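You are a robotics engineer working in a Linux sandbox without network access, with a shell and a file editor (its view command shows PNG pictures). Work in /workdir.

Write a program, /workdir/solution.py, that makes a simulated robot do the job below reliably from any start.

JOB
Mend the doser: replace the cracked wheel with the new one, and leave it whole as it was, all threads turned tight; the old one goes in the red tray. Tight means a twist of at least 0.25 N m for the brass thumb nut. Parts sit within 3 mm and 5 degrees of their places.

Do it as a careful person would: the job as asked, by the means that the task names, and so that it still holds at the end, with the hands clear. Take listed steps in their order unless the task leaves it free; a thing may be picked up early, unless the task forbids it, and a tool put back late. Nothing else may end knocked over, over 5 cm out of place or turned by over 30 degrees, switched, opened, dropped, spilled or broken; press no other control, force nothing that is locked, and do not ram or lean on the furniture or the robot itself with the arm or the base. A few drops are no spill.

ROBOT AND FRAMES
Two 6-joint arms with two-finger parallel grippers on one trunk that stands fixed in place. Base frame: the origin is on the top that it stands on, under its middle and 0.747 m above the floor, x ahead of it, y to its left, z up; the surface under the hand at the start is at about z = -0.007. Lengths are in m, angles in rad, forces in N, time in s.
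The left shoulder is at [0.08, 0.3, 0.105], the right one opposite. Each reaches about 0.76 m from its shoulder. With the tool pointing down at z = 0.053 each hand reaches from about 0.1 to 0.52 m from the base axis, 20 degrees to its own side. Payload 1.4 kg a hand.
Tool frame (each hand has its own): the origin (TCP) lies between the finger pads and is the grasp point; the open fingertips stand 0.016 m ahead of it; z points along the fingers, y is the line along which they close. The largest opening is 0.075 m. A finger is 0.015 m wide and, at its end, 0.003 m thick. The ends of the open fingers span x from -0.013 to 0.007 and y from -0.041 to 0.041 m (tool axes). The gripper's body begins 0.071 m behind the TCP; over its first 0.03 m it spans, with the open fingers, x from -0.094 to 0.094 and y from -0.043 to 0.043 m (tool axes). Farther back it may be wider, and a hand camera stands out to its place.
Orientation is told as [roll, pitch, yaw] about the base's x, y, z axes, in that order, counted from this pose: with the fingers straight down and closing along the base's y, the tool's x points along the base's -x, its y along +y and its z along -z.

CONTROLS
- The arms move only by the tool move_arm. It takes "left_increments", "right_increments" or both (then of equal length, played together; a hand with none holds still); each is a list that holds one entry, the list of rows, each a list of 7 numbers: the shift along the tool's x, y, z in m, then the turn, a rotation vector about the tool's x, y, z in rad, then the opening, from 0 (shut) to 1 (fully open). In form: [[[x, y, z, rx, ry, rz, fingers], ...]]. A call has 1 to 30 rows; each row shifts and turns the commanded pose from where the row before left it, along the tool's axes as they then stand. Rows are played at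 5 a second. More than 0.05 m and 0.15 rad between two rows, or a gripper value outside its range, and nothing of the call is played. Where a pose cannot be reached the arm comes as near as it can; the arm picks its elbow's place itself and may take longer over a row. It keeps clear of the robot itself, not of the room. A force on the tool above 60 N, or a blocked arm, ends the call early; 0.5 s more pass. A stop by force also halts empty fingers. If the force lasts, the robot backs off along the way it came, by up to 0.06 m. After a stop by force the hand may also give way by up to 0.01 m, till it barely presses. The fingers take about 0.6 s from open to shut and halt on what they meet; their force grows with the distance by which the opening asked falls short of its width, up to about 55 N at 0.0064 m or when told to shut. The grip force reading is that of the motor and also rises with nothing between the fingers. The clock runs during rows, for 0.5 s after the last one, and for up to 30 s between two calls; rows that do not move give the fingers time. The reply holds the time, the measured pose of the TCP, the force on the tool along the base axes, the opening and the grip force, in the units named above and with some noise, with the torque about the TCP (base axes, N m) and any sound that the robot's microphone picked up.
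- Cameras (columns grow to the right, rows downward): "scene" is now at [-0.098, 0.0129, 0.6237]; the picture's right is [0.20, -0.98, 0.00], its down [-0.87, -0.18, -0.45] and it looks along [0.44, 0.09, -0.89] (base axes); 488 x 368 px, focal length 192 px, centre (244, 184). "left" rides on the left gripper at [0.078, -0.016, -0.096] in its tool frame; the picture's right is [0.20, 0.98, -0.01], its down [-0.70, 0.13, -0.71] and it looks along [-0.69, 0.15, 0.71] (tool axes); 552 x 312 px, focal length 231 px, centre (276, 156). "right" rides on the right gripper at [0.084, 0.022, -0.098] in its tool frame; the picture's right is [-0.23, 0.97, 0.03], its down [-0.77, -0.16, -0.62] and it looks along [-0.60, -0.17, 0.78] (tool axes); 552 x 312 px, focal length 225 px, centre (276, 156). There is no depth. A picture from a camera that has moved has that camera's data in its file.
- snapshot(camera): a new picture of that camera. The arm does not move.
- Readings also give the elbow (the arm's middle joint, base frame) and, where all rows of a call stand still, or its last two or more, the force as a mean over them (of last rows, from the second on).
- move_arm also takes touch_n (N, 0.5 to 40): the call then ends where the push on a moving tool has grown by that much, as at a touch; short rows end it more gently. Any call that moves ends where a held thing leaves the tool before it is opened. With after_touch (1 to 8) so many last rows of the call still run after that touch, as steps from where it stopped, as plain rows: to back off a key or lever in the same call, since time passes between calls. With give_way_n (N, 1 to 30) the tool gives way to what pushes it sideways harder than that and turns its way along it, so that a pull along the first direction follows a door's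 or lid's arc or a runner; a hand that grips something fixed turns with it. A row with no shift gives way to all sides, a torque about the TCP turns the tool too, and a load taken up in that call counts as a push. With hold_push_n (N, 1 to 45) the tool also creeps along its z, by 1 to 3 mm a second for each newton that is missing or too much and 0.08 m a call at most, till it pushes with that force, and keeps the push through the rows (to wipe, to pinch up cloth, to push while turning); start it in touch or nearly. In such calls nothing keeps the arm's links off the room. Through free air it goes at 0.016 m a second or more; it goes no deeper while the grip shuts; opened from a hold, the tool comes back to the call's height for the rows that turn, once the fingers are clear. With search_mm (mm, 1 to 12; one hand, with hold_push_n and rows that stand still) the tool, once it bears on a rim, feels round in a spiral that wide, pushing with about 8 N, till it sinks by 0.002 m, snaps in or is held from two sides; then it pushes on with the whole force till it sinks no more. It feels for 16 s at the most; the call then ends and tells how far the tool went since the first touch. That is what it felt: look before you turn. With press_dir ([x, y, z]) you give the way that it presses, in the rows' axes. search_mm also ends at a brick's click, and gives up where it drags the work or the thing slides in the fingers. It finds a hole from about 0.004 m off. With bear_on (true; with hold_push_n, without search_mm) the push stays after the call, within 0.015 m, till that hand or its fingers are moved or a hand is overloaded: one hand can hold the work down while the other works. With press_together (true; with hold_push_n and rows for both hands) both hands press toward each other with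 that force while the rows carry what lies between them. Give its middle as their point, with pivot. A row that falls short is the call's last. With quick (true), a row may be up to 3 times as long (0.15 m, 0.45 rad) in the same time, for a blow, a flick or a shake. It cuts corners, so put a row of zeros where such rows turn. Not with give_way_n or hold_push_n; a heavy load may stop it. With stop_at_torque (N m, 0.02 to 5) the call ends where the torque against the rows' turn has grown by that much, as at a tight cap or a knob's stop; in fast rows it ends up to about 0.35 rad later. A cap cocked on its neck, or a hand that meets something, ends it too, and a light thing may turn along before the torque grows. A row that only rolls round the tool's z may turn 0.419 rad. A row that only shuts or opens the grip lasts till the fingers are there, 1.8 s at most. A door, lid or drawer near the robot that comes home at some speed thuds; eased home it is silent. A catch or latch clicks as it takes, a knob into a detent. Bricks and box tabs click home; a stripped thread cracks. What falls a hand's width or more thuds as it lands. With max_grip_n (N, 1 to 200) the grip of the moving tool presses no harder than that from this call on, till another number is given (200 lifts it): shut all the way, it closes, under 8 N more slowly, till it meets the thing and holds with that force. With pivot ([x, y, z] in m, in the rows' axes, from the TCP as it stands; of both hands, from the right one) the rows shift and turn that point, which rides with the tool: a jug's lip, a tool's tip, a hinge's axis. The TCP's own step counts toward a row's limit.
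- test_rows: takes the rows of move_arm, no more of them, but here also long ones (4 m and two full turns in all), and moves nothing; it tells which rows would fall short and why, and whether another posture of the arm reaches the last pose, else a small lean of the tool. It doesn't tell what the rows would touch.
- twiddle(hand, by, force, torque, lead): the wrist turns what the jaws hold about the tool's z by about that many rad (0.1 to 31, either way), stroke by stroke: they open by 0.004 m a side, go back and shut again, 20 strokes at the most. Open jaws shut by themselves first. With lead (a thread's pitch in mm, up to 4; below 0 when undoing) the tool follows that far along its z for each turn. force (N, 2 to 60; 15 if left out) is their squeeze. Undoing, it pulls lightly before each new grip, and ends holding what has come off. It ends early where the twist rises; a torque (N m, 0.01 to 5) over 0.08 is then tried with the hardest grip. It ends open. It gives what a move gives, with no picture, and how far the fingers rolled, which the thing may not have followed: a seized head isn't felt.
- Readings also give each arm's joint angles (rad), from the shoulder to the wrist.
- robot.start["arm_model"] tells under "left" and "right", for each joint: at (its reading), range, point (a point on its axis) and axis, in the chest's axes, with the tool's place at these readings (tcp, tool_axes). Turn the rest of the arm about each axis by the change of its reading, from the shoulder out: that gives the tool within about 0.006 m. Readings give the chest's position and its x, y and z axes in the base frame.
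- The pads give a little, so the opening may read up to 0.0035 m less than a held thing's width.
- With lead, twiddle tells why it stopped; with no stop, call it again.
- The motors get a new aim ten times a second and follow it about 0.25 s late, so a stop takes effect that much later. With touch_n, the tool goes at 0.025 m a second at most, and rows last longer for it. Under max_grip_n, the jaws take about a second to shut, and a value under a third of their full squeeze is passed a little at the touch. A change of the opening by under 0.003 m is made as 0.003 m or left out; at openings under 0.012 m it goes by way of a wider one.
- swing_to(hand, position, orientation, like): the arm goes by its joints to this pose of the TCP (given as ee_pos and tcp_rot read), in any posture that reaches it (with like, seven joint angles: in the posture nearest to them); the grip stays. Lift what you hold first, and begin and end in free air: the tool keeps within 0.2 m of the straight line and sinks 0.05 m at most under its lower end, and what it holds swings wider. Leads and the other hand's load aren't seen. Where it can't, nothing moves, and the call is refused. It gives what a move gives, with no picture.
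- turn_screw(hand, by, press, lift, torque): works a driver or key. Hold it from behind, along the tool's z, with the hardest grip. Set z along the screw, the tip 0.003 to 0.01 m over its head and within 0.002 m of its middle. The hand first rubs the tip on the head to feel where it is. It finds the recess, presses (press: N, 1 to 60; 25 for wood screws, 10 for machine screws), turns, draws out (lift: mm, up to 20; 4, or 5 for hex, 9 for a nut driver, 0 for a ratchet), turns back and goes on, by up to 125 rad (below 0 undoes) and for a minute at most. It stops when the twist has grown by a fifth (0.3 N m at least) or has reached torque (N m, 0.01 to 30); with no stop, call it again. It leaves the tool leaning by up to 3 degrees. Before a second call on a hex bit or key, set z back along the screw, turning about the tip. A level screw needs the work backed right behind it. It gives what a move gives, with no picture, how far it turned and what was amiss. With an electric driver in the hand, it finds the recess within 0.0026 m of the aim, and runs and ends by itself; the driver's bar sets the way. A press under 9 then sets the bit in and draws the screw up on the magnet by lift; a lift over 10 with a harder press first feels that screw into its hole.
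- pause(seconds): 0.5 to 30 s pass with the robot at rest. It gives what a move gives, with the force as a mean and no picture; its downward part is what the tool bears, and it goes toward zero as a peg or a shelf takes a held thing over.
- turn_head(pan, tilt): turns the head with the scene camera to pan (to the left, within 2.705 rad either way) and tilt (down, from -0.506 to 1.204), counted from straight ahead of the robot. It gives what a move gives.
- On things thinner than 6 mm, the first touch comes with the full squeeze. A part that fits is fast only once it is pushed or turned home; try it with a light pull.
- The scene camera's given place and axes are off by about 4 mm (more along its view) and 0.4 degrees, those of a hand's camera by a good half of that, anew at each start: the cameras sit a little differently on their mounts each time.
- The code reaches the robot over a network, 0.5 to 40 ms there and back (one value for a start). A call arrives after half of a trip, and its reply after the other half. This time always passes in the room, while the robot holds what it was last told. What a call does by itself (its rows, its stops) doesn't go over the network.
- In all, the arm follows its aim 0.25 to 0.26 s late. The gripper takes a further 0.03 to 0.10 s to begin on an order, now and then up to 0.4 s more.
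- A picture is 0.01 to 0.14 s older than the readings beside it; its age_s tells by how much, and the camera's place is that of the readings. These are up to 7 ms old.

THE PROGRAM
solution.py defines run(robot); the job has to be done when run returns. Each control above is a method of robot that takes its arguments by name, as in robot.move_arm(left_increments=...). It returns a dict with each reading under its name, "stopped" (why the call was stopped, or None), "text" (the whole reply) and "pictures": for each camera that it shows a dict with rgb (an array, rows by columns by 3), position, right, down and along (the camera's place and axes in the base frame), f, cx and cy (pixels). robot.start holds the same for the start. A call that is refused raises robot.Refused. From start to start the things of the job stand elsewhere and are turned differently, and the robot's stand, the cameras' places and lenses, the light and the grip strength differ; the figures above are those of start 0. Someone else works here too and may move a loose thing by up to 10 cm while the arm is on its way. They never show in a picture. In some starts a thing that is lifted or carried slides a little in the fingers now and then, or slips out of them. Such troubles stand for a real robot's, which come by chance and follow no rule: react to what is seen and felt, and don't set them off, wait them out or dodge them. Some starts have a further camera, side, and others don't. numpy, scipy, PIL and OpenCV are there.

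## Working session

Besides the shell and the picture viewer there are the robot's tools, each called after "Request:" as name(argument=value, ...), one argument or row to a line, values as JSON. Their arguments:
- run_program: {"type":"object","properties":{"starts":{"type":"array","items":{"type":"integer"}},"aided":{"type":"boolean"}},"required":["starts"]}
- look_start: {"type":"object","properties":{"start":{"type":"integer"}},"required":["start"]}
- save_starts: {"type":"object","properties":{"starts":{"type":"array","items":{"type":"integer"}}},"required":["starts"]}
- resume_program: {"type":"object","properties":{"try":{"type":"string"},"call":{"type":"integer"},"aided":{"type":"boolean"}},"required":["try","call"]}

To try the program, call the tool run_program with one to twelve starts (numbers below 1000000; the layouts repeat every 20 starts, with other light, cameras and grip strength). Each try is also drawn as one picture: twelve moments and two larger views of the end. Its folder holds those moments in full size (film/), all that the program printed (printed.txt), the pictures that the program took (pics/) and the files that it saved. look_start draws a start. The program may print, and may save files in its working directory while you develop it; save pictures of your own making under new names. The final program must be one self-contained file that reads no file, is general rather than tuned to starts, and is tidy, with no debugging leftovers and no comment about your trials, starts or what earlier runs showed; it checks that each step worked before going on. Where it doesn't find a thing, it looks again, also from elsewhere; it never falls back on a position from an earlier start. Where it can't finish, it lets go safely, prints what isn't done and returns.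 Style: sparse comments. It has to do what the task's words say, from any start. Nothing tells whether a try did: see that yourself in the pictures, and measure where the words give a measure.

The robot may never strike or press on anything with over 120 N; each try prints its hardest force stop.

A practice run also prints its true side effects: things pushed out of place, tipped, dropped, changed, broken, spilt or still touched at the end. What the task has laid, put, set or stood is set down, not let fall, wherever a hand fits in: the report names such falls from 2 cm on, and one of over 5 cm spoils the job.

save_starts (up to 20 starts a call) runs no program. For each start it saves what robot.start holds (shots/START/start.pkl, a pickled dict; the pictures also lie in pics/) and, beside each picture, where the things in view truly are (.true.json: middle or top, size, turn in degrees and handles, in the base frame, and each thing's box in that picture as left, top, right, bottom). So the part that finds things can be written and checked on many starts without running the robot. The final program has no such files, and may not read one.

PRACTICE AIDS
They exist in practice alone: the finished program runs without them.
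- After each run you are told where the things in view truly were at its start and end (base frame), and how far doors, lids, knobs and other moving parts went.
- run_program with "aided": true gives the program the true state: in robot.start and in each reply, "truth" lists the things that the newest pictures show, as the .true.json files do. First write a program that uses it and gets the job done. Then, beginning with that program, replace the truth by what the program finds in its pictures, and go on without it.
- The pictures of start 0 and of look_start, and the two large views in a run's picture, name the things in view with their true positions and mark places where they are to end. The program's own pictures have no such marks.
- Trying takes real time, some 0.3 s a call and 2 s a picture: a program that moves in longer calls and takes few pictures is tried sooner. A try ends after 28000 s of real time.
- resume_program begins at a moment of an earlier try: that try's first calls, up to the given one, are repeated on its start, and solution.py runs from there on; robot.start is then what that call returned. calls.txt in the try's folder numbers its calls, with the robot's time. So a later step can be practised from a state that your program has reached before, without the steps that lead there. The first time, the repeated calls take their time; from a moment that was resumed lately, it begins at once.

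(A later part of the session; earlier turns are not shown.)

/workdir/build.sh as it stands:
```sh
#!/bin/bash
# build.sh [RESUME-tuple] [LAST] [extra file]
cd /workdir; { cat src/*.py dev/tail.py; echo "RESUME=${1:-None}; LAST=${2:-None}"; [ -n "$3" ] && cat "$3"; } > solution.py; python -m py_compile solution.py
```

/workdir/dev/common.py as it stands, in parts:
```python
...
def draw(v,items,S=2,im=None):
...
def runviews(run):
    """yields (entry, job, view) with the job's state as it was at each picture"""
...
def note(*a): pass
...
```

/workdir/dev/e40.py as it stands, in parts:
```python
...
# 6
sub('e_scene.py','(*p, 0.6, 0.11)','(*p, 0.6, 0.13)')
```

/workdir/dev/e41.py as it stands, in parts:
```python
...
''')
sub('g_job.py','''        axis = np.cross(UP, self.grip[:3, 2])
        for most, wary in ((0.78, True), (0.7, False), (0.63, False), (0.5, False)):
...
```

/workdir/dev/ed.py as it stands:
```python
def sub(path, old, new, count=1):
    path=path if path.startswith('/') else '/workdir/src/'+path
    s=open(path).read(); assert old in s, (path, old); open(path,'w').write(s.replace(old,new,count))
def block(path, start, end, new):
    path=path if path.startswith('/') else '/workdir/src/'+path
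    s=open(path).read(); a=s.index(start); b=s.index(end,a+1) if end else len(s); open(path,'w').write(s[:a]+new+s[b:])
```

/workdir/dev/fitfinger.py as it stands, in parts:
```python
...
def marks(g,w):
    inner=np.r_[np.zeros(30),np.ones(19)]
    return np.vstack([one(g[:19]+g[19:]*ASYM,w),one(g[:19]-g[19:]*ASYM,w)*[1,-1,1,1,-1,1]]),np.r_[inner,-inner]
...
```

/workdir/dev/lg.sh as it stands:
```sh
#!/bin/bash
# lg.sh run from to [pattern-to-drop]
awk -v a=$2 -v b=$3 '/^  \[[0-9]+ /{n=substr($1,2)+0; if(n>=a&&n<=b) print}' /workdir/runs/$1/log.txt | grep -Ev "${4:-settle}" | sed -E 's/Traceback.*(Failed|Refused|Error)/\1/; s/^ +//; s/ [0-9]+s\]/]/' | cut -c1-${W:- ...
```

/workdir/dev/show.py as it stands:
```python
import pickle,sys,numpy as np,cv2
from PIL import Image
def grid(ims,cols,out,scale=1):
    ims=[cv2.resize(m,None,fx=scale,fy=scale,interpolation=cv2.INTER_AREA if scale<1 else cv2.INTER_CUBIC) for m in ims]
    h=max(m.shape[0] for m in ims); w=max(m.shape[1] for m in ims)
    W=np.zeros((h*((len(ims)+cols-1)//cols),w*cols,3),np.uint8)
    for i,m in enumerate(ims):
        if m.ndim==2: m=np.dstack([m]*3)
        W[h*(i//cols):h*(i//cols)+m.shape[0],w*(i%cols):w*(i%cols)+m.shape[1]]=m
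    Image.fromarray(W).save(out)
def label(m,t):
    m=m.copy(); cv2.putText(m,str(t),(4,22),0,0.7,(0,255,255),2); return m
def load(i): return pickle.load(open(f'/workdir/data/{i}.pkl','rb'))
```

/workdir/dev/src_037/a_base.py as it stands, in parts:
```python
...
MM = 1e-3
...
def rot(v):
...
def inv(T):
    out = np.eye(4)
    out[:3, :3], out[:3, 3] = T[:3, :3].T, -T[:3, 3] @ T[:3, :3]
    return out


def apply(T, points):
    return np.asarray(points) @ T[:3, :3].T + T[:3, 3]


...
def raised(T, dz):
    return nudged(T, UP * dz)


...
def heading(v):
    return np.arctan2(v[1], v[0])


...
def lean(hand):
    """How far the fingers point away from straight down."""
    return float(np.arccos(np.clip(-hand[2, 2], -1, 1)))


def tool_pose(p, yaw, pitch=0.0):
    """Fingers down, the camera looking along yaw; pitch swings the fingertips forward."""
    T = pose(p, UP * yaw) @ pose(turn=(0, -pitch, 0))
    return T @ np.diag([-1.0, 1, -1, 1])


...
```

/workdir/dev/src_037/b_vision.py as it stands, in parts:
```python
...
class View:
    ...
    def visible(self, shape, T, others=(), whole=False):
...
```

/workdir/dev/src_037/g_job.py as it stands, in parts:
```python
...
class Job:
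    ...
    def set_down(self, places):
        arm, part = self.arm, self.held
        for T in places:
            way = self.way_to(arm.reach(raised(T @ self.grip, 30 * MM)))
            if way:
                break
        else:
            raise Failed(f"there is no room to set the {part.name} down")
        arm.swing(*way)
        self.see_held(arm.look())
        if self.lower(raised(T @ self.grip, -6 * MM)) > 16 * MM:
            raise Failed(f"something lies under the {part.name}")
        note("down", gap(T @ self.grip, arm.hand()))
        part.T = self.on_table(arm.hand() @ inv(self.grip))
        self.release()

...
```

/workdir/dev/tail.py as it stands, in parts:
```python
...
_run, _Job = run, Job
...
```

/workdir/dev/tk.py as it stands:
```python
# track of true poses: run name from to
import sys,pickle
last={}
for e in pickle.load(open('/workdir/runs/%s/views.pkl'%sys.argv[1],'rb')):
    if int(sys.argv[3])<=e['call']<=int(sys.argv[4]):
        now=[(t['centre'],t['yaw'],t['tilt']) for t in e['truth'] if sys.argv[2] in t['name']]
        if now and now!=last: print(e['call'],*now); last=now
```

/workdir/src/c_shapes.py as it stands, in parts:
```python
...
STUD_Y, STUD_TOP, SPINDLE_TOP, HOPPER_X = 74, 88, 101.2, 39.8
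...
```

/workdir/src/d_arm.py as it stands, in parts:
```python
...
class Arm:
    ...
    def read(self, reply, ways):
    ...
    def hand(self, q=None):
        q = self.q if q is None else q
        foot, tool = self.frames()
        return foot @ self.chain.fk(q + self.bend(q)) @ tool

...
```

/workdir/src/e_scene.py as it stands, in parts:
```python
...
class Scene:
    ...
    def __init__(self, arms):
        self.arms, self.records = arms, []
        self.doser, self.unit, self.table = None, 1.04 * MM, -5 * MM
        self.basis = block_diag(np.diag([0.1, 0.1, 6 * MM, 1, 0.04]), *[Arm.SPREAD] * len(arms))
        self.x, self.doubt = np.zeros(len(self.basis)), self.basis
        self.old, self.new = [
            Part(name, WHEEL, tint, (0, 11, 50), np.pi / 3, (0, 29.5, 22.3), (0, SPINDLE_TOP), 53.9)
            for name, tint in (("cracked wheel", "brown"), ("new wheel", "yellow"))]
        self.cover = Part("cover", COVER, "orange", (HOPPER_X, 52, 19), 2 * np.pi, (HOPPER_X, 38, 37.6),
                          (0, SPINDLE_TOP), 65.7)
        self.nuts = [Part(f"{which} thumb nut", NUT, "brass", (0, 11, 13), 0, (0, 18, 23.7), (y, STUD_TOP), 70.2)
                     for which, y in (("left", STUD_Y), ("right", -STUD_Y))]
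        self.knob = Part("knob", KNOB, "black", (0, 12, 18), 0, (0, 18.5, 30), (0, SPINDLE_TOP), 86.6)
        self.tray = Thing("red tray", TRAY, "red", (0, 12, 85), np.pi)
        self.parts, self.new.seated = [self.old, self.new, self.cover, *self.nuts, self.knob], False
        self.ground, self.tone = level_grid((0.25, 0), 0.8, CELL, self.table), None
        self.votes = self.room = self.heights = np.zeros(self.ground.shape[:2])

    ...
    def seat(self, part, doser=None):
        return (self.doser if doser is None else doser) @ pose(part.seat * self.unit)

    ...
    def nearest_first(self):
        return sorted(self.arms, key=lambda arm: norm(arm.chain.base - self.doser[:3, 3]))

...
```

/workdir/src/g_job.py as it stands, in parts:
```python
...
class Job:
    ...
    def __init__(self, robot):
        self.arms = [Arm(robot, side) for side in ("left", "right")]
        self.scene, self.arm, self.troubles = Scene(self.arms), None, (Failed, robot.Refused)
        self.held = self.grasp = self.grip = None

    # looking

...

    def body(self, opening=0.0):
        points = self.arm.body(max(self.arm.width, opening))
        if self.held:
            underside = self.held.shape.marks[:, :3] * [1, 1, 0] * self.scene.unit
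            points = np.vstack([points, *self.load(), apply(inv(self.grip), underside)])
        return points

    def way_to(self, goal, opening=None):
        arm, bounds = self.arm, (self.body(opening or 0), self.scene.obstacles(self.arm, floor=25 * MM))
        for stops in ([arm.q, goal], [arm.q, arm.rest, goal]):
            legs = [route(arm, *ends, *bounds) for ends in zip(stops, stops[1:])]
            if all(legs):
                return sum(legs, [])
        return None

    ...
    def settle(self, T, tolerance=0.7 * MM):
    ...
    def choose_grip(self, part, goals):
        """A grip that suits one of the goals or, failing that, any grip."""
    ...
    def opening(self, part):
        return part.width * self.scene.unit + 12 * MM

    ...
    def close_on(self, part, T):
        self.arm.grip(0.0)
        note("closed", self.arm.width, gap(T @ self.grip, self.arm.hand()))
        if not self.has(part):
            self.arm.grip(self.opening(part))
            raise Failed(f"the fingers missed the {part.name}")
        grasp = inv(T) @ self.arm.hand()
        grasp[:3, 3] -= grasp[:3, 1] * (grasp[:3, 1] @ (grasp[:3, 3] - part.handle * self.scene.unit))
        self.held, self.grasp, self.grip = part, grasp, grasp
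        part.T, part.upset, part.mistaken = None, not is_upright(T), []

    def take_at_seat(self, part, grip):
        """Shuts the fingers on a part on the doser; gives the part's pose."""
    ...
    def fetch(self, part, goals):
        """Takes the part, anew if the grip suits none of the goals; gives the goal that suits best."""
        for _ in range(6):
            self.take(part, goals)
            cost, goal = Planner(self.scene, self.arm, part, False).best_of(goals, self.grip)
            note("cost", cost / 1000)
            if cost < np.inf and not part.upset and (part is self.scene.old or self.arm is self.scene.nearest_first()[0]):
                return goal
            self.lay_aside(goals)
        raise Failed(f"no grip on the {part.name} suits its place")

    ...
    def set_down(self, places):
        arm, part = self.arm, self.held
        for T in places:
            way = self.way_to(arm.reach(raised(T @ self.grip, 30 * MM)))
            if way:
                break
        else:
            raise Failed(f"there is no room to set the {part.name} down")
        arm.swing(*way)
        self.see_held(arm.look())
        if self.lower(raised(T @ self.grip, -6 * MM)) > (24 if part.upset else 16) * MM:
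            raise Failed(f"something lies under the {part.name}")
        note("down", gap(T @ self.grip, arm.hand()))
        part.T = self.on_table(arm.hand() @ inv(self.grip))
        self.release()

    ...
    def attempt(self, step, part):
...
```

View /tmp/a.png

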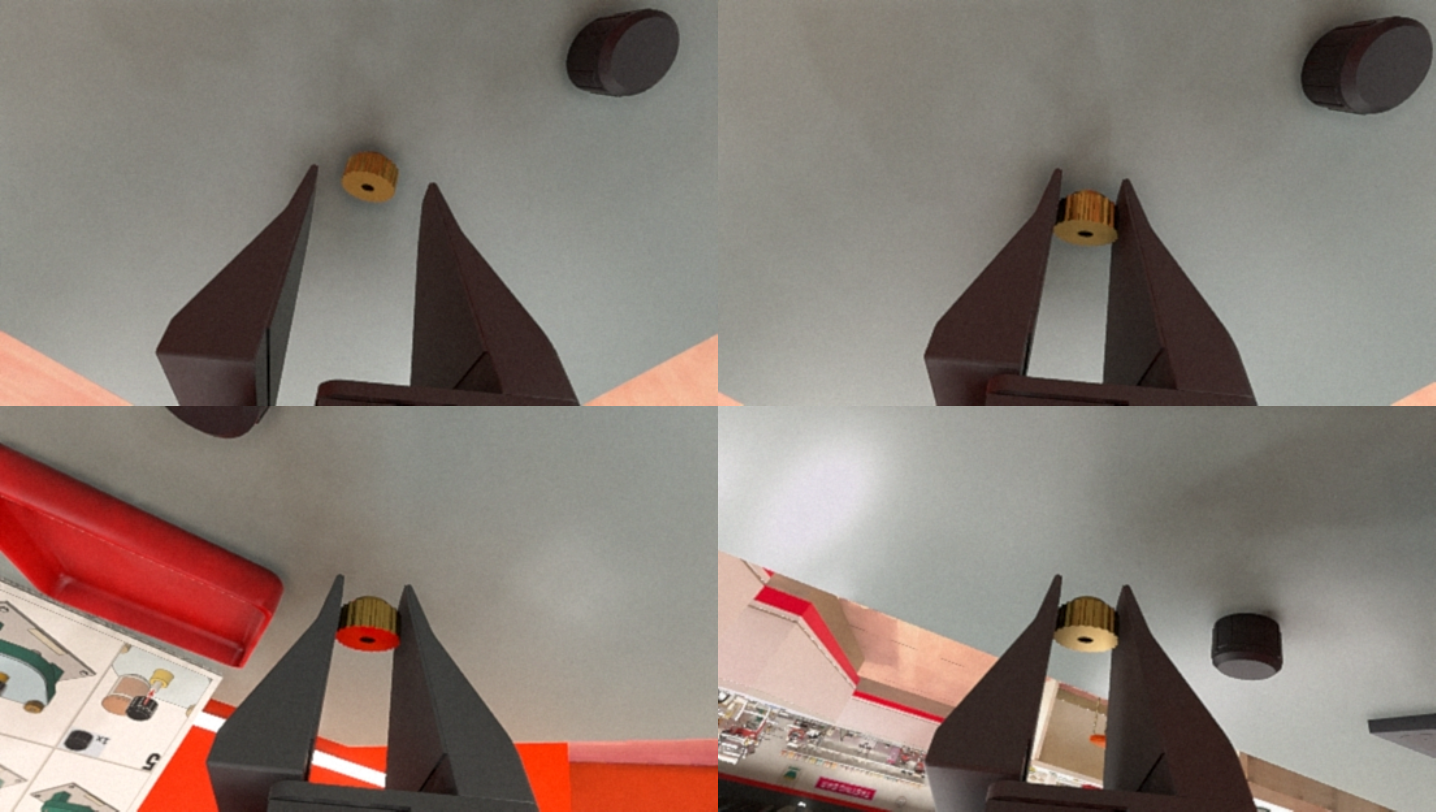

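```bash
cd /workdir/dev && python - <<'EOF'
from ed import *
sub('g_job.py','-6 * MM)) > 16 * MM:','-6 * MM)) > (24 if part.upset else 16) * MM:')
EOF
sed -n '303,322p' ../runs/034_start304/calls.txt | cut -c1-170; ls ../runs/034_start304/ ../runs/034_start304/pics | head -30 | tr '\n' ' '; ls ../runs/034_start304/pics | wc -l; grep -n "=== step" ../runs/035_start304/log.txt; tail -12 ../runs/035_start304/log.txt | cut -c1-200; cat ../runs/034_start304/printed.txt
```

```text
303 436.6 s snapshot
304 440.4 s move_arm
305 440.4 s snapshot
306 442.1 s move_arm
307 442.9 s move_arm
308 444.5 s move_arm
309 445.8 s move_arm
310 445.9 s snapshot
311 450.2 s move_arm
312 450.2 s snapshot
313 452.4 s move_arm
314 455.1 s move_arm
315 455.1 s snapshot
316 456.9 s move_arm
317 456.9 s snapshot
318 460.0 s move_arm
319 460.0 s snapshot
320 465.2 s move_arm
321 465.2 s snapshot
322 467.0 s move_arm
../runs/034_start304/: calls.txt film film.png pics printed.txt solution.py  ../runs/034_start304/pics: 000_left.json 000_left.png 000_right.json 000_right.png 000_scene.json 000_scene.png 004_left.json 004_left.png 007_left.json 007_left.png 009_left.json 009_left.png 011_left.json 011_left.png 014_right.json 014_right.png 016_right.json 016_right.png 018_right.json 018_right.png 021_right.json 114
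19:  [31 41s] === step 0 take_off knob
39:  [52 71s] === step 1 take_off left thumb nut
88:  [131 185s] === step 2 take_off right thumb nut
142:  [215 301s] === step 3 take_off cover
159:  [234 328s] === step 4 discard cracked wheel
181:  [260 364s] === step 5 put_on new wheel
207:  [285 395s] === step 6 put_on cover
  [300 413s] held 0.77/135/1.0 0.77/135/0.8 0.77/135/1.0 [ 0.5 -0.5 -0.4 -2.2 -2. -6.4]
  [300 413s] doser 0.48/153/0.9 [-0.2 0.9 0.2 1.5 0.4 1.3]
  [300 413s] over [ 0.2 1.3 0.1 2.3 -1. 3. ]
  [301 414s] settle [ 0. 0.1 0.1 -6. 3.2 2.3]
  [302 414s] held 0.77/135/1.0 0.77/135/0.8 0.77/135/1.0 [ 0.5 -0.5 -0.4 -2.7 -1.4 -6.9]
  [302 414s] doser None -
  [302 414s] over [-0. -1. -0.2 -7. 2.3 1.5]
  [303 416s] lower [ 0.1 -0. 17.2 1.9 -1.3 0.6] F[ 0.5 -0.1 -0.4] T[ 8. -4. -2.] w36.7
  [304 417s] lower [ 0.5 -0.5 8.6 0.2 0. -3.6] F[ 2.6 -1.3 1.6] T[ 4. 1. -6.] w36.7
  [305 419s] lower [-0.1 0. 0.5 0.8 -1.7 6.3] F[ 4.1 -3.1 0.5] T[-6. 15. -2.] w36.7
  [306 420s] lower [ 0.4 -0.3 0.3 0.3 -2.1 0.6] F[ 2.7 -1.1 4.9] T[-10. 21. 5.] w36.7
  [309 422s] off seat 0.58/305/0.8 0.71/160/0.4 [-0. -0.1 0.1 -0.9 2.4 -0.5] 1.0
Trouble: the left arm was stopped: stopped in row 4 (left hand): the held thing left the tool; the commanded pose is now the measured one.
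Trouble: the cover is not to be seen in the hand.
Trouble: something is in the hand's way.
Trouble: the left arm was stopped: out of reach.
Trouble: the left arm was stopped: out of reach.
Trouble: the left arm was stopped: out of reach.
Stopped: five tries with the cover came to nothing.
The hand is not clear: the left arm was stopped: out of reach.
Not done: put on the cover; screw tight the left thumb nut; screw tight the right thumb nut; put on the knob.
```

```bash
cd /workdir && cat > dev/x8.py <<'EOF'
def experiment(job):
    sc, arm = job.scene, job.arm
    for a in job.arms:
        a.read(a.robot.start, np.zeros(6)); a.command = a.q
    arm.opening = 0.0
    P = sc.cover; goal = sc.seat(P)
    yaw = heading(-(inv(goal) @ arm.hand())[:3, 0]); pitch = lean(arm.hand())
    note('yaw pitch', yaw, pitch)
    job.held, P.T = P, None
    job.grasp = job.grip = tool_pose(P.handle * sc.unit, yaw, round(pitch / 0.15) * 0.15)
    _Job.attempt(job, job.put_on, P)
EOF
./build.sh "('035_start304',6)" None dev/x8.py
```

```text
(no output)
```

Request:
resume_program(
  try="034_start304",
  call=312,
  aided=true,
)

```text
start 304: the program ran to its end; ended at 560 s after 61 calls; force stops 0; side effects: doser scrap was pushed out of place; the hand isn't clear of doser cover; picture: runs/039_start304/film.png
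truly, at the start (base frame, m): new wheel middle [0.092, 0.093, 0.016], turned -44.0 degrees; doser cover middle [0.299, 0.166, 0.092], turned -132.0 degrees; brass thumb nut middle [0.348, 0.221, 0.078], turned -132.0 degrees; brass thumb nut middle [0.249, 0.111, 0.078], turned -132.0 degrees; black doser knob middle [0.299, 0.166, 0.098], turned -132.0 degrees; cracked wheel middle [0.299, 0.166, 0.07], turned -132.0 degrees; red tray top [0.478, 0.385, 0.004], turned -121.0 degrees; red tray middle [0.478, 0.385, 0.012], turned -121.0 degrees; leaflet middle [0.604, -0.018, 0.13], turned -124.0 degrees
truly, at the end (base frame, m): new wheel middle [0.299, 0.166, 0.07], turned -72.0 degrees; doser cover middle [0.299, 0.166, 0.092], turned -132.0 degrees; brass thumb nut middle [0.197, 0.016, 0.007], turned -15.0 degrees; brass thumb nut middle [0.296, 0.356, 0.007], turned -151.0 degrees; black doser knob middle [0.314, 0.326, 0.012], turned -90.0 degrees; cracked wheel middle [0.344, 0.445, 0.02], turned -30.0 degrees; red tray top [0.343, 0.445, 0.004], turned -140.0 degrees; leaflet middle [0.604, -0.018, 0.13], turned -124.0 degrees; red tray middle [0.343, 0.445, 0.012], turned -140.0 degrees
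Trouble: the cover has swung round in the fingers.
Trouble: the cover has swung round in the fingers.
CRASH: SystemError('experiment over')
calls 61 pics 22 clock 560.3 real 200
```

```bash
cd /workdir/dev && ./lg.sh 039_start304 0 61 | cut -c1-170; python tk.py 039_start304 tray 0 61 | cut -c1-120;  python tk.py 039_start304 cover 0 61 | cut -c1-120
```

```text
[1] yaw pitch -1048.0 3.8
[1] cost 1.4
[3] held - - 0.70/148/4.0 [ -6.4 -21.4 -12.3 -383.3 69.3 165.1]
[3] TROUBLE Failed: the cover has swung round in the fingers
[6] spot red tray 0.75/77/2.0/t0
[8] spot cracked wheel 0.70/158/2.6/t0
[10] spot left thumb nut 
[12] spot left thumb nut 0.84/64/0.5/t0
[14] spot right thumb nut 0.80/65/1.7/t0
[16] spot knob 0.73/82/2.2/t0
[16] cost inf
[16] lay aside 0.8 0.4
[18] held - - 0.39/182/2.8 [-12.1 30.7 -4.8 454.7 225.7 213.6]
[18] TROUBLE Failed: the cover has swung round in the fingers
[21] spot red tray 0.75/52/3.6/t0
[23] spot cracked wheel 
[25] spot cracked wheel 0.70/130/2.8/t0
[27] spot left thumb nut 0.71/64/0.5/t0 0.68/77/4.0/t0
[29] spot right thumb nut 
[31] spot right thumb nut 0.64/63/0.2/t0
[33] spot knob 0.71/82/3.9/t0
[33] cost inf
[33] lay aside 0.8 0.9
[35] held - - 0.45/180/2.3 [ -0.1 -0.6 1.5 -4.8 -16.3 -6.9]
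[36] lower [ 1.3 1. 16.7 8.9 -15.6 -0.9] F[ 0. -0.7 -0.6] T[11. -3. -2.] w37.5
[37] lower [ 1.1 -1.4 8.2 -7. -2.8 -0.2] F[0.5 0.6 1.5] T[11. 6. 5.] w37.5
[38] lower [ -1.1 -2.4 5. -15.9 31.2 6. ] F[-0.3 2.2 1.9] T[-8. 21. -3.] w37.5
[39] lower [ -1.7 -3. 3.9 -20.9 35. 10.5] F[-0.3 2.6 2.8] T[-5. 24. -1.] w37.5
[40] lower [ -1.8 -2.9 3.8 -22. 35.2 7.6] F[-1.7 2.5 2.1] T[-6. 29. 7.] w37.5
[40] down [ -1.8 -2.9 -2.2 -22. 35.2 7.6]
[44] lying 0.57/246/1.6 [ 0.6 1.2 1.6 -4.6 1.4 -12.4]
[48] closed 36.5 [-0.8 0.1 1. -3.8 7.4 -0.6]
[50] held - - 0.71/168/1.2 [ 0.1 -0.1 -0.7 -0.8 -0. 1.1]
[50] cost 1.9
[52] held - - 0.64/168/1.1 [-0.1 0.2 -0.6 2.7 -2.4 -1.5]
[52] doser 0.63/202/0.7 [-0.5 -0.2 0. -2.3 1.6 1.7]
[52] over [ 0.2 1.1 -13.9 -2.9 -0.8 4.1]
[55] held - - 0.67/168/0.9 [-0. 0.1 -0.5 2.5 -2.6 -0.6]
[55] doser 0.61/197/0.7 [-0.2 0.2 0.5 -0.1 -0.3 0.9]
[55] over [ 0.4 -0.4 1.2 1.9 -2.6 -3.1]
[56] lower [-0.1 -0.1 15.3 -2.9 2.4 0.6] F[ 0.4 -0.3 -0.3] T[-5. 1. -2.] w36.5
[57] lower [-0.2 -0.3 6. -3.4 -0.6 -0.8] F[ 1.5 -0.9 1.5] T[-2. 4. -2.] w36.5
[58] lower [ 0.2 -0.6 -0.2 -3.6 3.6 -0.3] F[ 1.1 -0.7 6. ] T[ 2. -19. 5.] w36.5
[61] off seat 0.55/469/1.3 0.56/233/1.2 [-0.3 0.3 -0.7 -0.6 4.1 6.6] 1.0
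[61] EXC Error: experiment over
3 ([0.478, 0.385, 0.012], -121.0, 0)
18 ([0.351, 0.442, 0.012], -137.0, 0)
21 ([0.343, 0.445, 0.012], -140.0, 0)
3 ([0.288, 0.161, 0.133], -124.0, 21)
6 ([0.24, 0.321, 0.109], -99.0, 65)
8 ([0.216, 0.331, 0.125], -91.0, 62)
10 ([0.227, -0.103, 0.124], -3.0, 54)
12 ([0.109, 0.14, 0.131], -176.0, 55)
14 ([0.496, 0.31, 0.12], 65.0, 55)
16 ([0.496, 0.309, 0.125], 65.0, 55)
18 ([0.276, 0.495, 0.072], 101.0, 26)
21 ([0.214, 0.344, 0.109], -88.0, 50)
23 ([0.314, 0.369, 0.12], -89.0, 52)
25 ([0.22, 0.339, 0.127], -90.0, 53)
27 ([0.224, -0.104, 0.121], -4.0, 54)
29 ([0.495, 0.307, 0.122], 64.0, 55)
31 ([0.221, 0.333, 0.126], -91.0, 54)
33 ([0.497, 0.308, 0.128], 66.0, 54)
35 ([0.143, -0.08, 0.06], 9.0, 12)
44 ([0.142, -0.085, 0.026], 10.0, 0)
50 ([0.142, -0.084, 0.036], 10.0, 1)
52 ([0.299, 0.164, 0.132], -132.0, 0)
55 ([0.299, 0.166, 0.116], -132.0, 0)
61 ([0.299, 0.166, 0.092], -132.0, 0)
```

View /workdir/runs/039_start304/film.png

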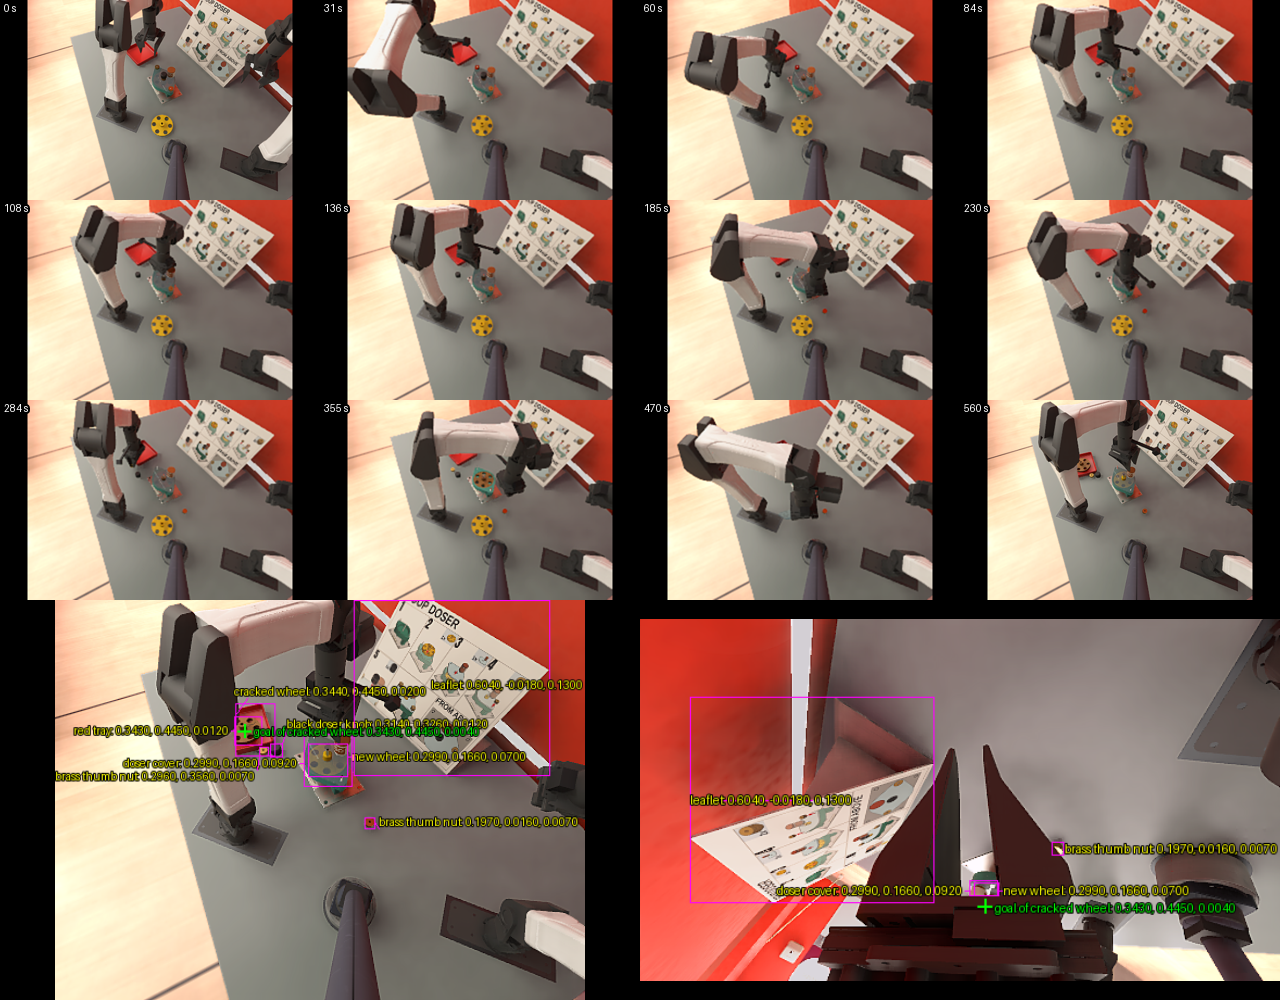

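```bash
cd /workdir/dev && export OMP_NUM_THREADS=1 OPENBLAS_NUM_THREADS=1; ls ../runs/034_start304/pics | grep png | tail -22 | tr '\n' ' '; cat > t22.py <<'EOF'
from common import *
ims=[]
for e,job,v in runviews('039_start304'):
    if e['call'] in (3,6,18,35,50,52):
        items=[]
        if job.held:
            items=[(v.visible(job.held.shape*job.scene.unit,v.hand@inv(job.grip))[0],(0,255,0))]
            print(e['call'],'handle in tool',apply(inv(job.grip),job.held.handle*job.scene.unit)*1e3,'rim',apply(inv(job.grip),np.array([39.8,0,48])*job.scene.unit)*1e3,'origin',inv(job.grip)[:3,3]*1e3, 'w',v.width_read)
        ims.append(label(draw(v,items,S=1),e['call']))
grid(ims,3,'/tmp/a.png',1)
EOF
python t22.py
```

```text
291_left.png 294_left.png 304_left.png 306_left.png 308_left.png 317_left.png 319_left.png 321_left.png 325_left.png 328_left.png 331_left.png 335_left.png 344_left.png 346_left.png 352_left.png 354_left.png 357_left.png 359_left.png 361_left.png 363_left.png 365_left.png 368_left.png 3 handle in tool [0. 0. 0.] rim [  0.     0.   -10.04] origin [ 19.96 -34.63  38.16] w 0.0377
6 handle in tool [-0.7  -0.52  7.95] rim [ 3.1  -0.96 -1.34] origin [ -2.45 -36.09  50.2 ] w 0.0377
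18 handle in tool [-0.7  -0.52  7.95] rim [ 3.1  -0.96 -1.34] origin [ -2.45 -36.09  50.2 ] w 0.0375
35 handle in tool [-6.14 -1.45  6.73] rim [ 1.68 -2.47  0.52] origin [-33.93 -36.52  39.16] w 0.0375
50 handle in tool [ 0.56 -0.    1.02] rim [ 0.48 -0.02 -9.02] origin [-19.09  34.7   39.28] w 0.0365
52 handle in tool [0.55 0.16 1.77] rim [ 0.48  0.13 -8.27] origin [-19.08  34.9   40.  ] w 0.0365
```

View /tmp/a.png

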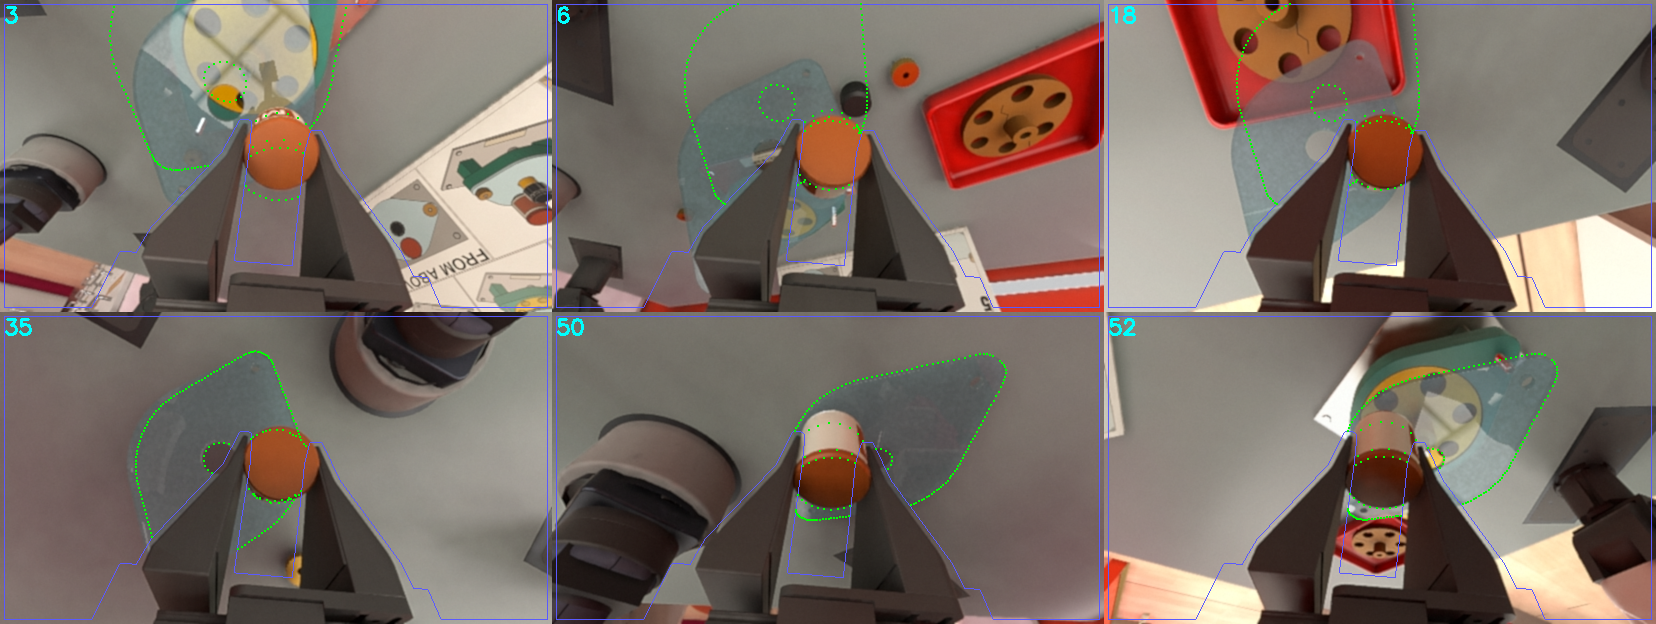

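```bash
cd /workdir && cat > dev/x9.py <<'EOF'
def experiment(job):
    sc, arm, P = job.scene, job.arm, job.scene.cover
    grip = job.choose_grip(P, ())
    T = job.take_at_seat(P, grip)
    for z in (22, 25, 28, 31, 34, 37, 39, 41, 43, 46):
        arm.grip(job.opening(P))
        job.settle(raised(T @ grip, (z - P.handle[2]) * sc.unit))
        arm.grip(0.0)
        print(z, round((inv(T) @ arm.hand())[2, 3] / sc.unit, 1), arm.width)
    arm.grip(job.opening(P))
EOF
./build.sh "('035_start304',3)" None dev/x9.py
```

```text
(no output)
```

Request:
resume_program(
  try="035_start304",
  call=215,
  aided=true,
)

```text
start 304: the program ran to its end; ended at 350 s after 47 calls; force stops 0; side effects: the hand isn't clear of doser wheel worn; picture: runs/040_start304/film.png
truly, at the start (base frame, m): new wheel middle [0.092, 0.093, 0.016], turned -44.0 degrees; doser cover middle [0.299, 0.166, 0.092], turned -132.0 degrees; brass thumb nut middle [0.348, 0.221, 0.078], turned -132.0 degrees; brass thumb nut middle [0.249, 0.111, 0.078], turned -132.0 degrees; black doser knob middle [0.299, 0.166, 0.098], turned -132.0 degrees; cracked wheel middle [0.299, 0.166, 0.07], turned -132.0 degrees; red tray top [0.478, 0.385, 0.004], turned -121.0 degrees; red tray middle [0.478, 0.385, 0.012], turned -121.0 degrees; leaflet middle [0.604, -0.018, 0.13], turned -124.0 degrees
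truly, at the end (base frame, m): new wheel middle [0.092, 0.093, 0.016], turned -44.0 degrees; doser cover middle [0.299, 0.165, 0.092], turned -132.0 degrees; brass thumb nut middle [0.19, 0.031, 0.007], turned -35.0 degrees; brass thumb nut middle [0.252, 0.3, 0.007], turned 99.0 degrees; black doser knob middle [0.324, 0.33, 0.012], turned -90.0 degrees; cracked wheel middle [0.298, 0.166, 0.07], turned -132.0 degrees; red tray top [0.478, 0.385, 0.004], turned -121.0 degrees; red tray middle [0.478, 0.385, 0.012], turned -121.0 degrees; leaflet middle [0.604, -0.018, 0.13], turned -124.0 degrees
22 21.8 0.0363
25 25.0 0.0363
28 26.8 0.0363
31 31.3 0.0363
34 35.1 0.0363
37 37.3 0.0365
39 40.2 0.037
41 41.7 0.0371
43 43.7 0.0372
46 46.5 0.0377
CRASH: SystemError('experiment over')
calls 47 pics 3 clock 350.0 real 63
```

```bash
cd /workdir/dev && python - <<'EOF'
from ed import *
sub('e_scene.py','(HOPPER_X, 38, 37.6)','(HOPPER_X, 28.5, 37.6)')
sub('g_job.py','''        self.held = self.grasp = self.grip = None
''','''        self.held = self.grasp = self.grip = None
        self.swung = False
''')
sub('g_job.py','''            self.grasp = self.grip
''','''            self.grasp, self.swung = self.grip, True
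''')
sub('g_job.py','''        self.held, self.grasp, self.grip = part, grasp, grasp
''','''        self.held, self.grasp, self.grip, self.swung = part, grasp, grasp, False
''')
block('g_job.py','    def body(self, opening=0.0):','    def way_to','''    def body(self, opening=0.0):
        """Points all over the hand and what it holds, with room for a swung part to swing on."""
        points = [self.arm.body(max(self.arm.width, opening))]
        if self.held:
            underside = self.held.shape.marks[:, :3] * [1, 1, 0] * self.scene.unit
            load = np.vstack([*self.load(), apply(inv(self.grip), underside)])
            points += [load @ rot((0, pitch, 0)) for pitch in ((-0.6, 0, 0.6) if self.swung else (0,))]
        return np.vstack(points)

''')
sub('g_job.py','''            if cost < np.inf and not part.upset and (part is self.scene.old or self.arm is self.scene.nearest_first()[0]):
''','''            right_hand = part is self.scene.old or self.arm is self.scene.nearest_first()[0]
            if cost < np.inf and right_hand and not (part.upset or self.swung):
''')
sub('g_job.py','right_hand','fit_arm',2)
sub('/workdir/dev/x8.py','P.handle * sc.unit','np.array([39.8,0,38]) * sc.unit')
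EOF
cd ..; ./build.sh "('035_start304',6)" None dev/x8.py
```

```text
(no output)
```

Request:
resume_program(
  try="034_start304",
  call=312,
  aided=true,
)

```text
start 304: the program ran to its end; ended at 633 s after 137 calls; force stops 0; side effects: the hand isn't clear of doser cover; picture: runs/041_start304/film.png
truly, at the start (base frame, m): new wheel middle [0.092, 0.093, 0.016], turned -44.0 degrees; doser cover middle [0.299, 0.166, 0.092], turned -132.0 degrees; brass thumb nut middle [0.348, 0.221, 0.078], turned -132.0 degrees; brass thumb nut middle [0.249, 0.111, 0.078], turned -132.0 degrees; black doser knob middle [0.299, 0.166, 0.098], turned -132.0 degrees; cracked wheel middle [0.299, 0.166, 0.07], turned -132.0 degrees; red tray top [0.478, 0.385, 0.004], turned -121.0 degrees; red tray middle [0.478, 0.385, 0.012], turned -121.0 degrees; leaflet middle [0.604, -0.018, 0.13], turned -124.0 degrees
truly, at the end (base frame, m): new wheel middle [0.299, 0.166, 0.07], turned -72.0 degrees; doser cover middle [0.298, 0.166, 0.092], turned -132.0 degrees; brass thumb nut middle [0.197, 0.016, 0.007], turned -15.0 degrees; brass thumb nut middle [0.337, 0.371, 0.007], turned 67.0 degrees; black doser knob middle [0.314, 0.326, 0.012], turned -90.0 degrees; cracked wheel middle [0.475, 0.387, 0.02], turned -12.0 degrees; red tray top [0.478, 0.385, 0.004], turned -121.0 degrees; leaflet middle [0.604, -0.018, 0.13], turned -124.0 degrees; red tray middle [0.478, 0.385, 0.012], turned -121.0 degrees
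Trouble: the cover has swung round in the fingers.
CRASH: SystemError('experiment over')
calls 137 pics 25 clock 633.5 real 299
```

```bash
cd /workdir/dev && ./lg.sh 041_start304 0 137 | cut -c1-130 | grep -v "spot" | awk 'NR<52 || /over|held|seat/'; python tk.py 041_start304 cover 0 137 | cut -c1-120 | tr '\n' ' '
```

```text
[1] yaw pitch -1049.0 2.9
[1] cost 1.4
[3] held - - 0.64/147/3.9 [ -5.9 -20.6 -11. -401.8 57.4 182.1]
[3] TROUBLE Failed: the cover has swung round in the fingers
[24] cost inf
[24] lay aside 0.8 0.4
[26] held - - 0.62/146/1.3 [ 0.3 0.2 -0.4 0.9 -7.1 -1.5]
[27] lower [-0.8 -0.1 21.1 -0.2 2.4 -0. ] F[-0.4 0. -0.1] T[-2. 6. 1.] w37.7
[28] lower [-0.1 1. 9.5 1. 1.9 -0. ] F[0.8 1.2 0.8] T[-6. 6. -3.] w37.7
[29] lower [0. 0.8 8.2 1.3 0.5 0.3] F[0.4 3.2 9.9] T[ -3. 35. -11.] w37.7
[30] lower [ 0.2 0.9 8. 2.4 -3.1 2.4] F[ 0.1 4. 10.4] T[ 5. 36. -11.] w37.7
[30] down [ 0.2 0.9 2. 2.4 -3.1 2.4]
[34] lying 0.61/174/0.4 [-0.9 0.4 -0.3 -1.7 -0.6 0.6]
[38] closed 36.1 [ 0.4 0.8 -0.2 -0.9 -2.9 1. ]
[40] held - - 0.62/140/0.8 [ 0.3 -0.4 0.1 2.1 -6.7 -7.9]
[40] cost 1.2
[42] held - - 0.76/139/0.6 [-0. 0.5 -0. 3.2 4.1 -5.4]
[42] doser None -
[42] over [ -0.7 2.3 -15.7 4.5 2.5 -0.4]
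[48] held - - 0.77/139/0.6 [-0. 0.5 0. 2.8 3.9 -4.6]
[48] doser 0.49/166/2.3 [ 0.8 0.8 -1.6 3.3 -1.3 0.3]
[48] over [ 0.5 0.2 -1.8 2.9 -1.1 6.2]
[49] lower [ 1. -1.7 24.7 -10.1 -8. -2.1] F[ 5.1 -3.2 7. ] T[-24. 55. 0.] w36.1
[50] lower [ 0.9 -1.7 24.7 -14.2 -12.8 -4.5] F[ 4.7 -3. 9.9] T[-19. 61. 1.] w36.1
[51] lower [ 0.1 -1.9 24.6 -22.7 -18. -5. ] F[ 5.4 -2.1 10.8] T[-23. 80. -1.] w36.1
[53] held - - 0.75/139/0.8 [ 0. 0.5 0.1 3. 5.5 -5. ]
[53] doser 0.53/163/1.3 [ 0.6 -1.1 -0.3 -1. -1.3 -2.8]
[53] over [ 2.3 -1.4 1.2 0.8 -8.3 -0.5]
[56] held - - 0.77/139/0.7 [-0. 0.5 0.1 3.2 4.9 -4.5]
[56] doser 0.52/162/0.7 [-0.4 -0.1 0.2 -0.2 0.8 -2.7]
[56] over [-1.1 0.8 0.8 -3. 1.4 0.7]
[59] held - - 0.76/139/0.7 [-0. 0.5 0.1 2.6 5. -4.9]
[59] doser 0.47/166/1.8 [ 0.8 -0.1 -1.1 2.5 -2.5 3.8]
[59] over [ 1.3 0.3 -2.6 3.1 -2.7 1.4]
[63] held - - 0.76/139/0.7 [-0. 0.5 0.1 3.1 4.9 -4.9]
[63] doser 0.49/164/0.7 [-0.2 0.2 -0.2 0. 1.8 -2.3]
[63] over [-1.6 0.9 0.3 -0.8 6.3 2. ]
[67] held - - 0.74/139/0.7 [-0. 0.5 0.1 2.9 4.8 -4.8]
[67] doser 0.49/163/1.8 [ 0.8 0. -1.2 1. -1.3 4.3]
[67] over [ 1. -1.2 0.2 -0.4 -5.9 3.8]
[71] lower [ 2.2 -1.2 25.2 -9.9 -16.9 -0.8] F[ 4.5 -3.1 4.7] T[-8. 25. 3.] w36.1
[72] lower [ 1.8 -1.8 24.1 -20.1 -15.4 -0.9] F[ 4.9 -2.5 12.5] T[ 1. 74. 3.] w36.1
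[78] lower [-0.2 0.2 24. -6.8 -9.9 -3.2] F[ 5.6 -3.5 6.4] T[-17. 43. 4.] w36.1
[79] lower [ -0.7 -0.2 23.8 -15.7 -15.1 -2.3] F[ 5.4 -3.6 12.7] T[-5. 59. -2.] w36.1
[83] lower [-0.7 1.1 24. 1.4 -4.8 -2.4] F[ 3.4 -2.1 6.2] T[-10. 43. 1.] w36.1
[84] lower [ -1.8 0.3 23.5 -10.4 -8.6 -2.8] F[ 5.4 -2.1 11.5] T[-26. 69. -2.] w36.1
[88] lower [ 1.8 -1.9 23.9 -11.8 -10. -5.9] F[ 5.3 -2.9 6.3] T[-9. 43. 8.] w36.1
[89] lower [ 1.6 -1.7 24.1 -15.3 -15.6 -5.8] F[ 4.4 -2.5 8.8] T[-18. 63. -2.] w36.1
[90] lower [ 1.2 -1.6 24. -18.4 -20. -2.1] F[ 5.8 -2.8 11. ] T[-23. 71. 0.] w36.1
[94] lower [ 0.6 -1. 23.7 -6.6 -3.3 -1.4] F[ 4.9 -3.7 7.3] T[ 7. 38. 0.] w36.1
[95] lower [ 0.5 -0.9 23.7 -10.3 -6.8 -0.3] F[ 6.2 -3.8 9.6] T[-11. 54. 1.] w36.1
[104] held - - 0.75/139/0.9 [-0.1 0.6 0.3 4.4 8.6 -5.7]
[104] over [-0.7 0.9 -3.3 -0.1 -5.6 -1.9]
[108] held - - 0.76/139/0.8 [-0.1 0.5 0.3 5.4 8.2 -5.4]
[108] over [ 0.5 0. 0.3 -1.4 -0.8 -0.3]
[137] off seat 0.59/317/1.3 0.70/162/0.6 [-0.1 -0.1 -0.1 5.7 -5.9 10.3] 1.0
[137] EXC Error: experiment over
3 ([0.288, 0.161, 0.133], -124.0, 22) 6 ([0.231, 0.339, 0.103], -92.0, 25) 8 ([0.213, 0.348, 0.114], -91.0, 23) 10 ([0.209, -0.107, 0.116], -4.0, 22) 12 ([0.16, 0.052, 0.124], -176.0, 23) 14 ([0.132, 0.013, 0.122], -91.0, 22) 16 ([0.286, 0.016, 0.122], -160.0, 23) 18 ([0.153, 0.127, 0.121], -73.0, 22) 20 ([0.325, 0.306, 0.124], -108.0, 22) 22 ([0.495, 0.293, 0.12], 64.0, 22) 24 ([0.494, 0.293, 0.118], 64.0, 22) 26 ([0.266, 0.496, 0.051], 89.0, 2) 34 ([0.267, 0.496, 0.026], 90.0, 0) 40 ([0.266, 0.494, 0.038], 90.0, 1) 42 ([0.3, 0.163, 0.133], -132.0, 0) 48 ([0.299, 0.165, 0.117], -132.0, 0) 53 ([0.298, 0.166, 0.116], -132.0, 0) 56 ([0.3, 0.165, 0.117], -132.0, 0) 59 ([0.299, 0.165, 0.118], -132.0, 0) 63 ([0.301, 0.165, 0.117], -132.0, 0) 67 ([0.299, 0.166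, 0.116], -132.0, 0) 104 ([0.3, 0.164, 0.121], -132.0, 0) 108 ([0.299, 0.165, 0.117], -132.0, 0) 137 ([0.298, 0.166, 0.092], -132.0, 0) 
```

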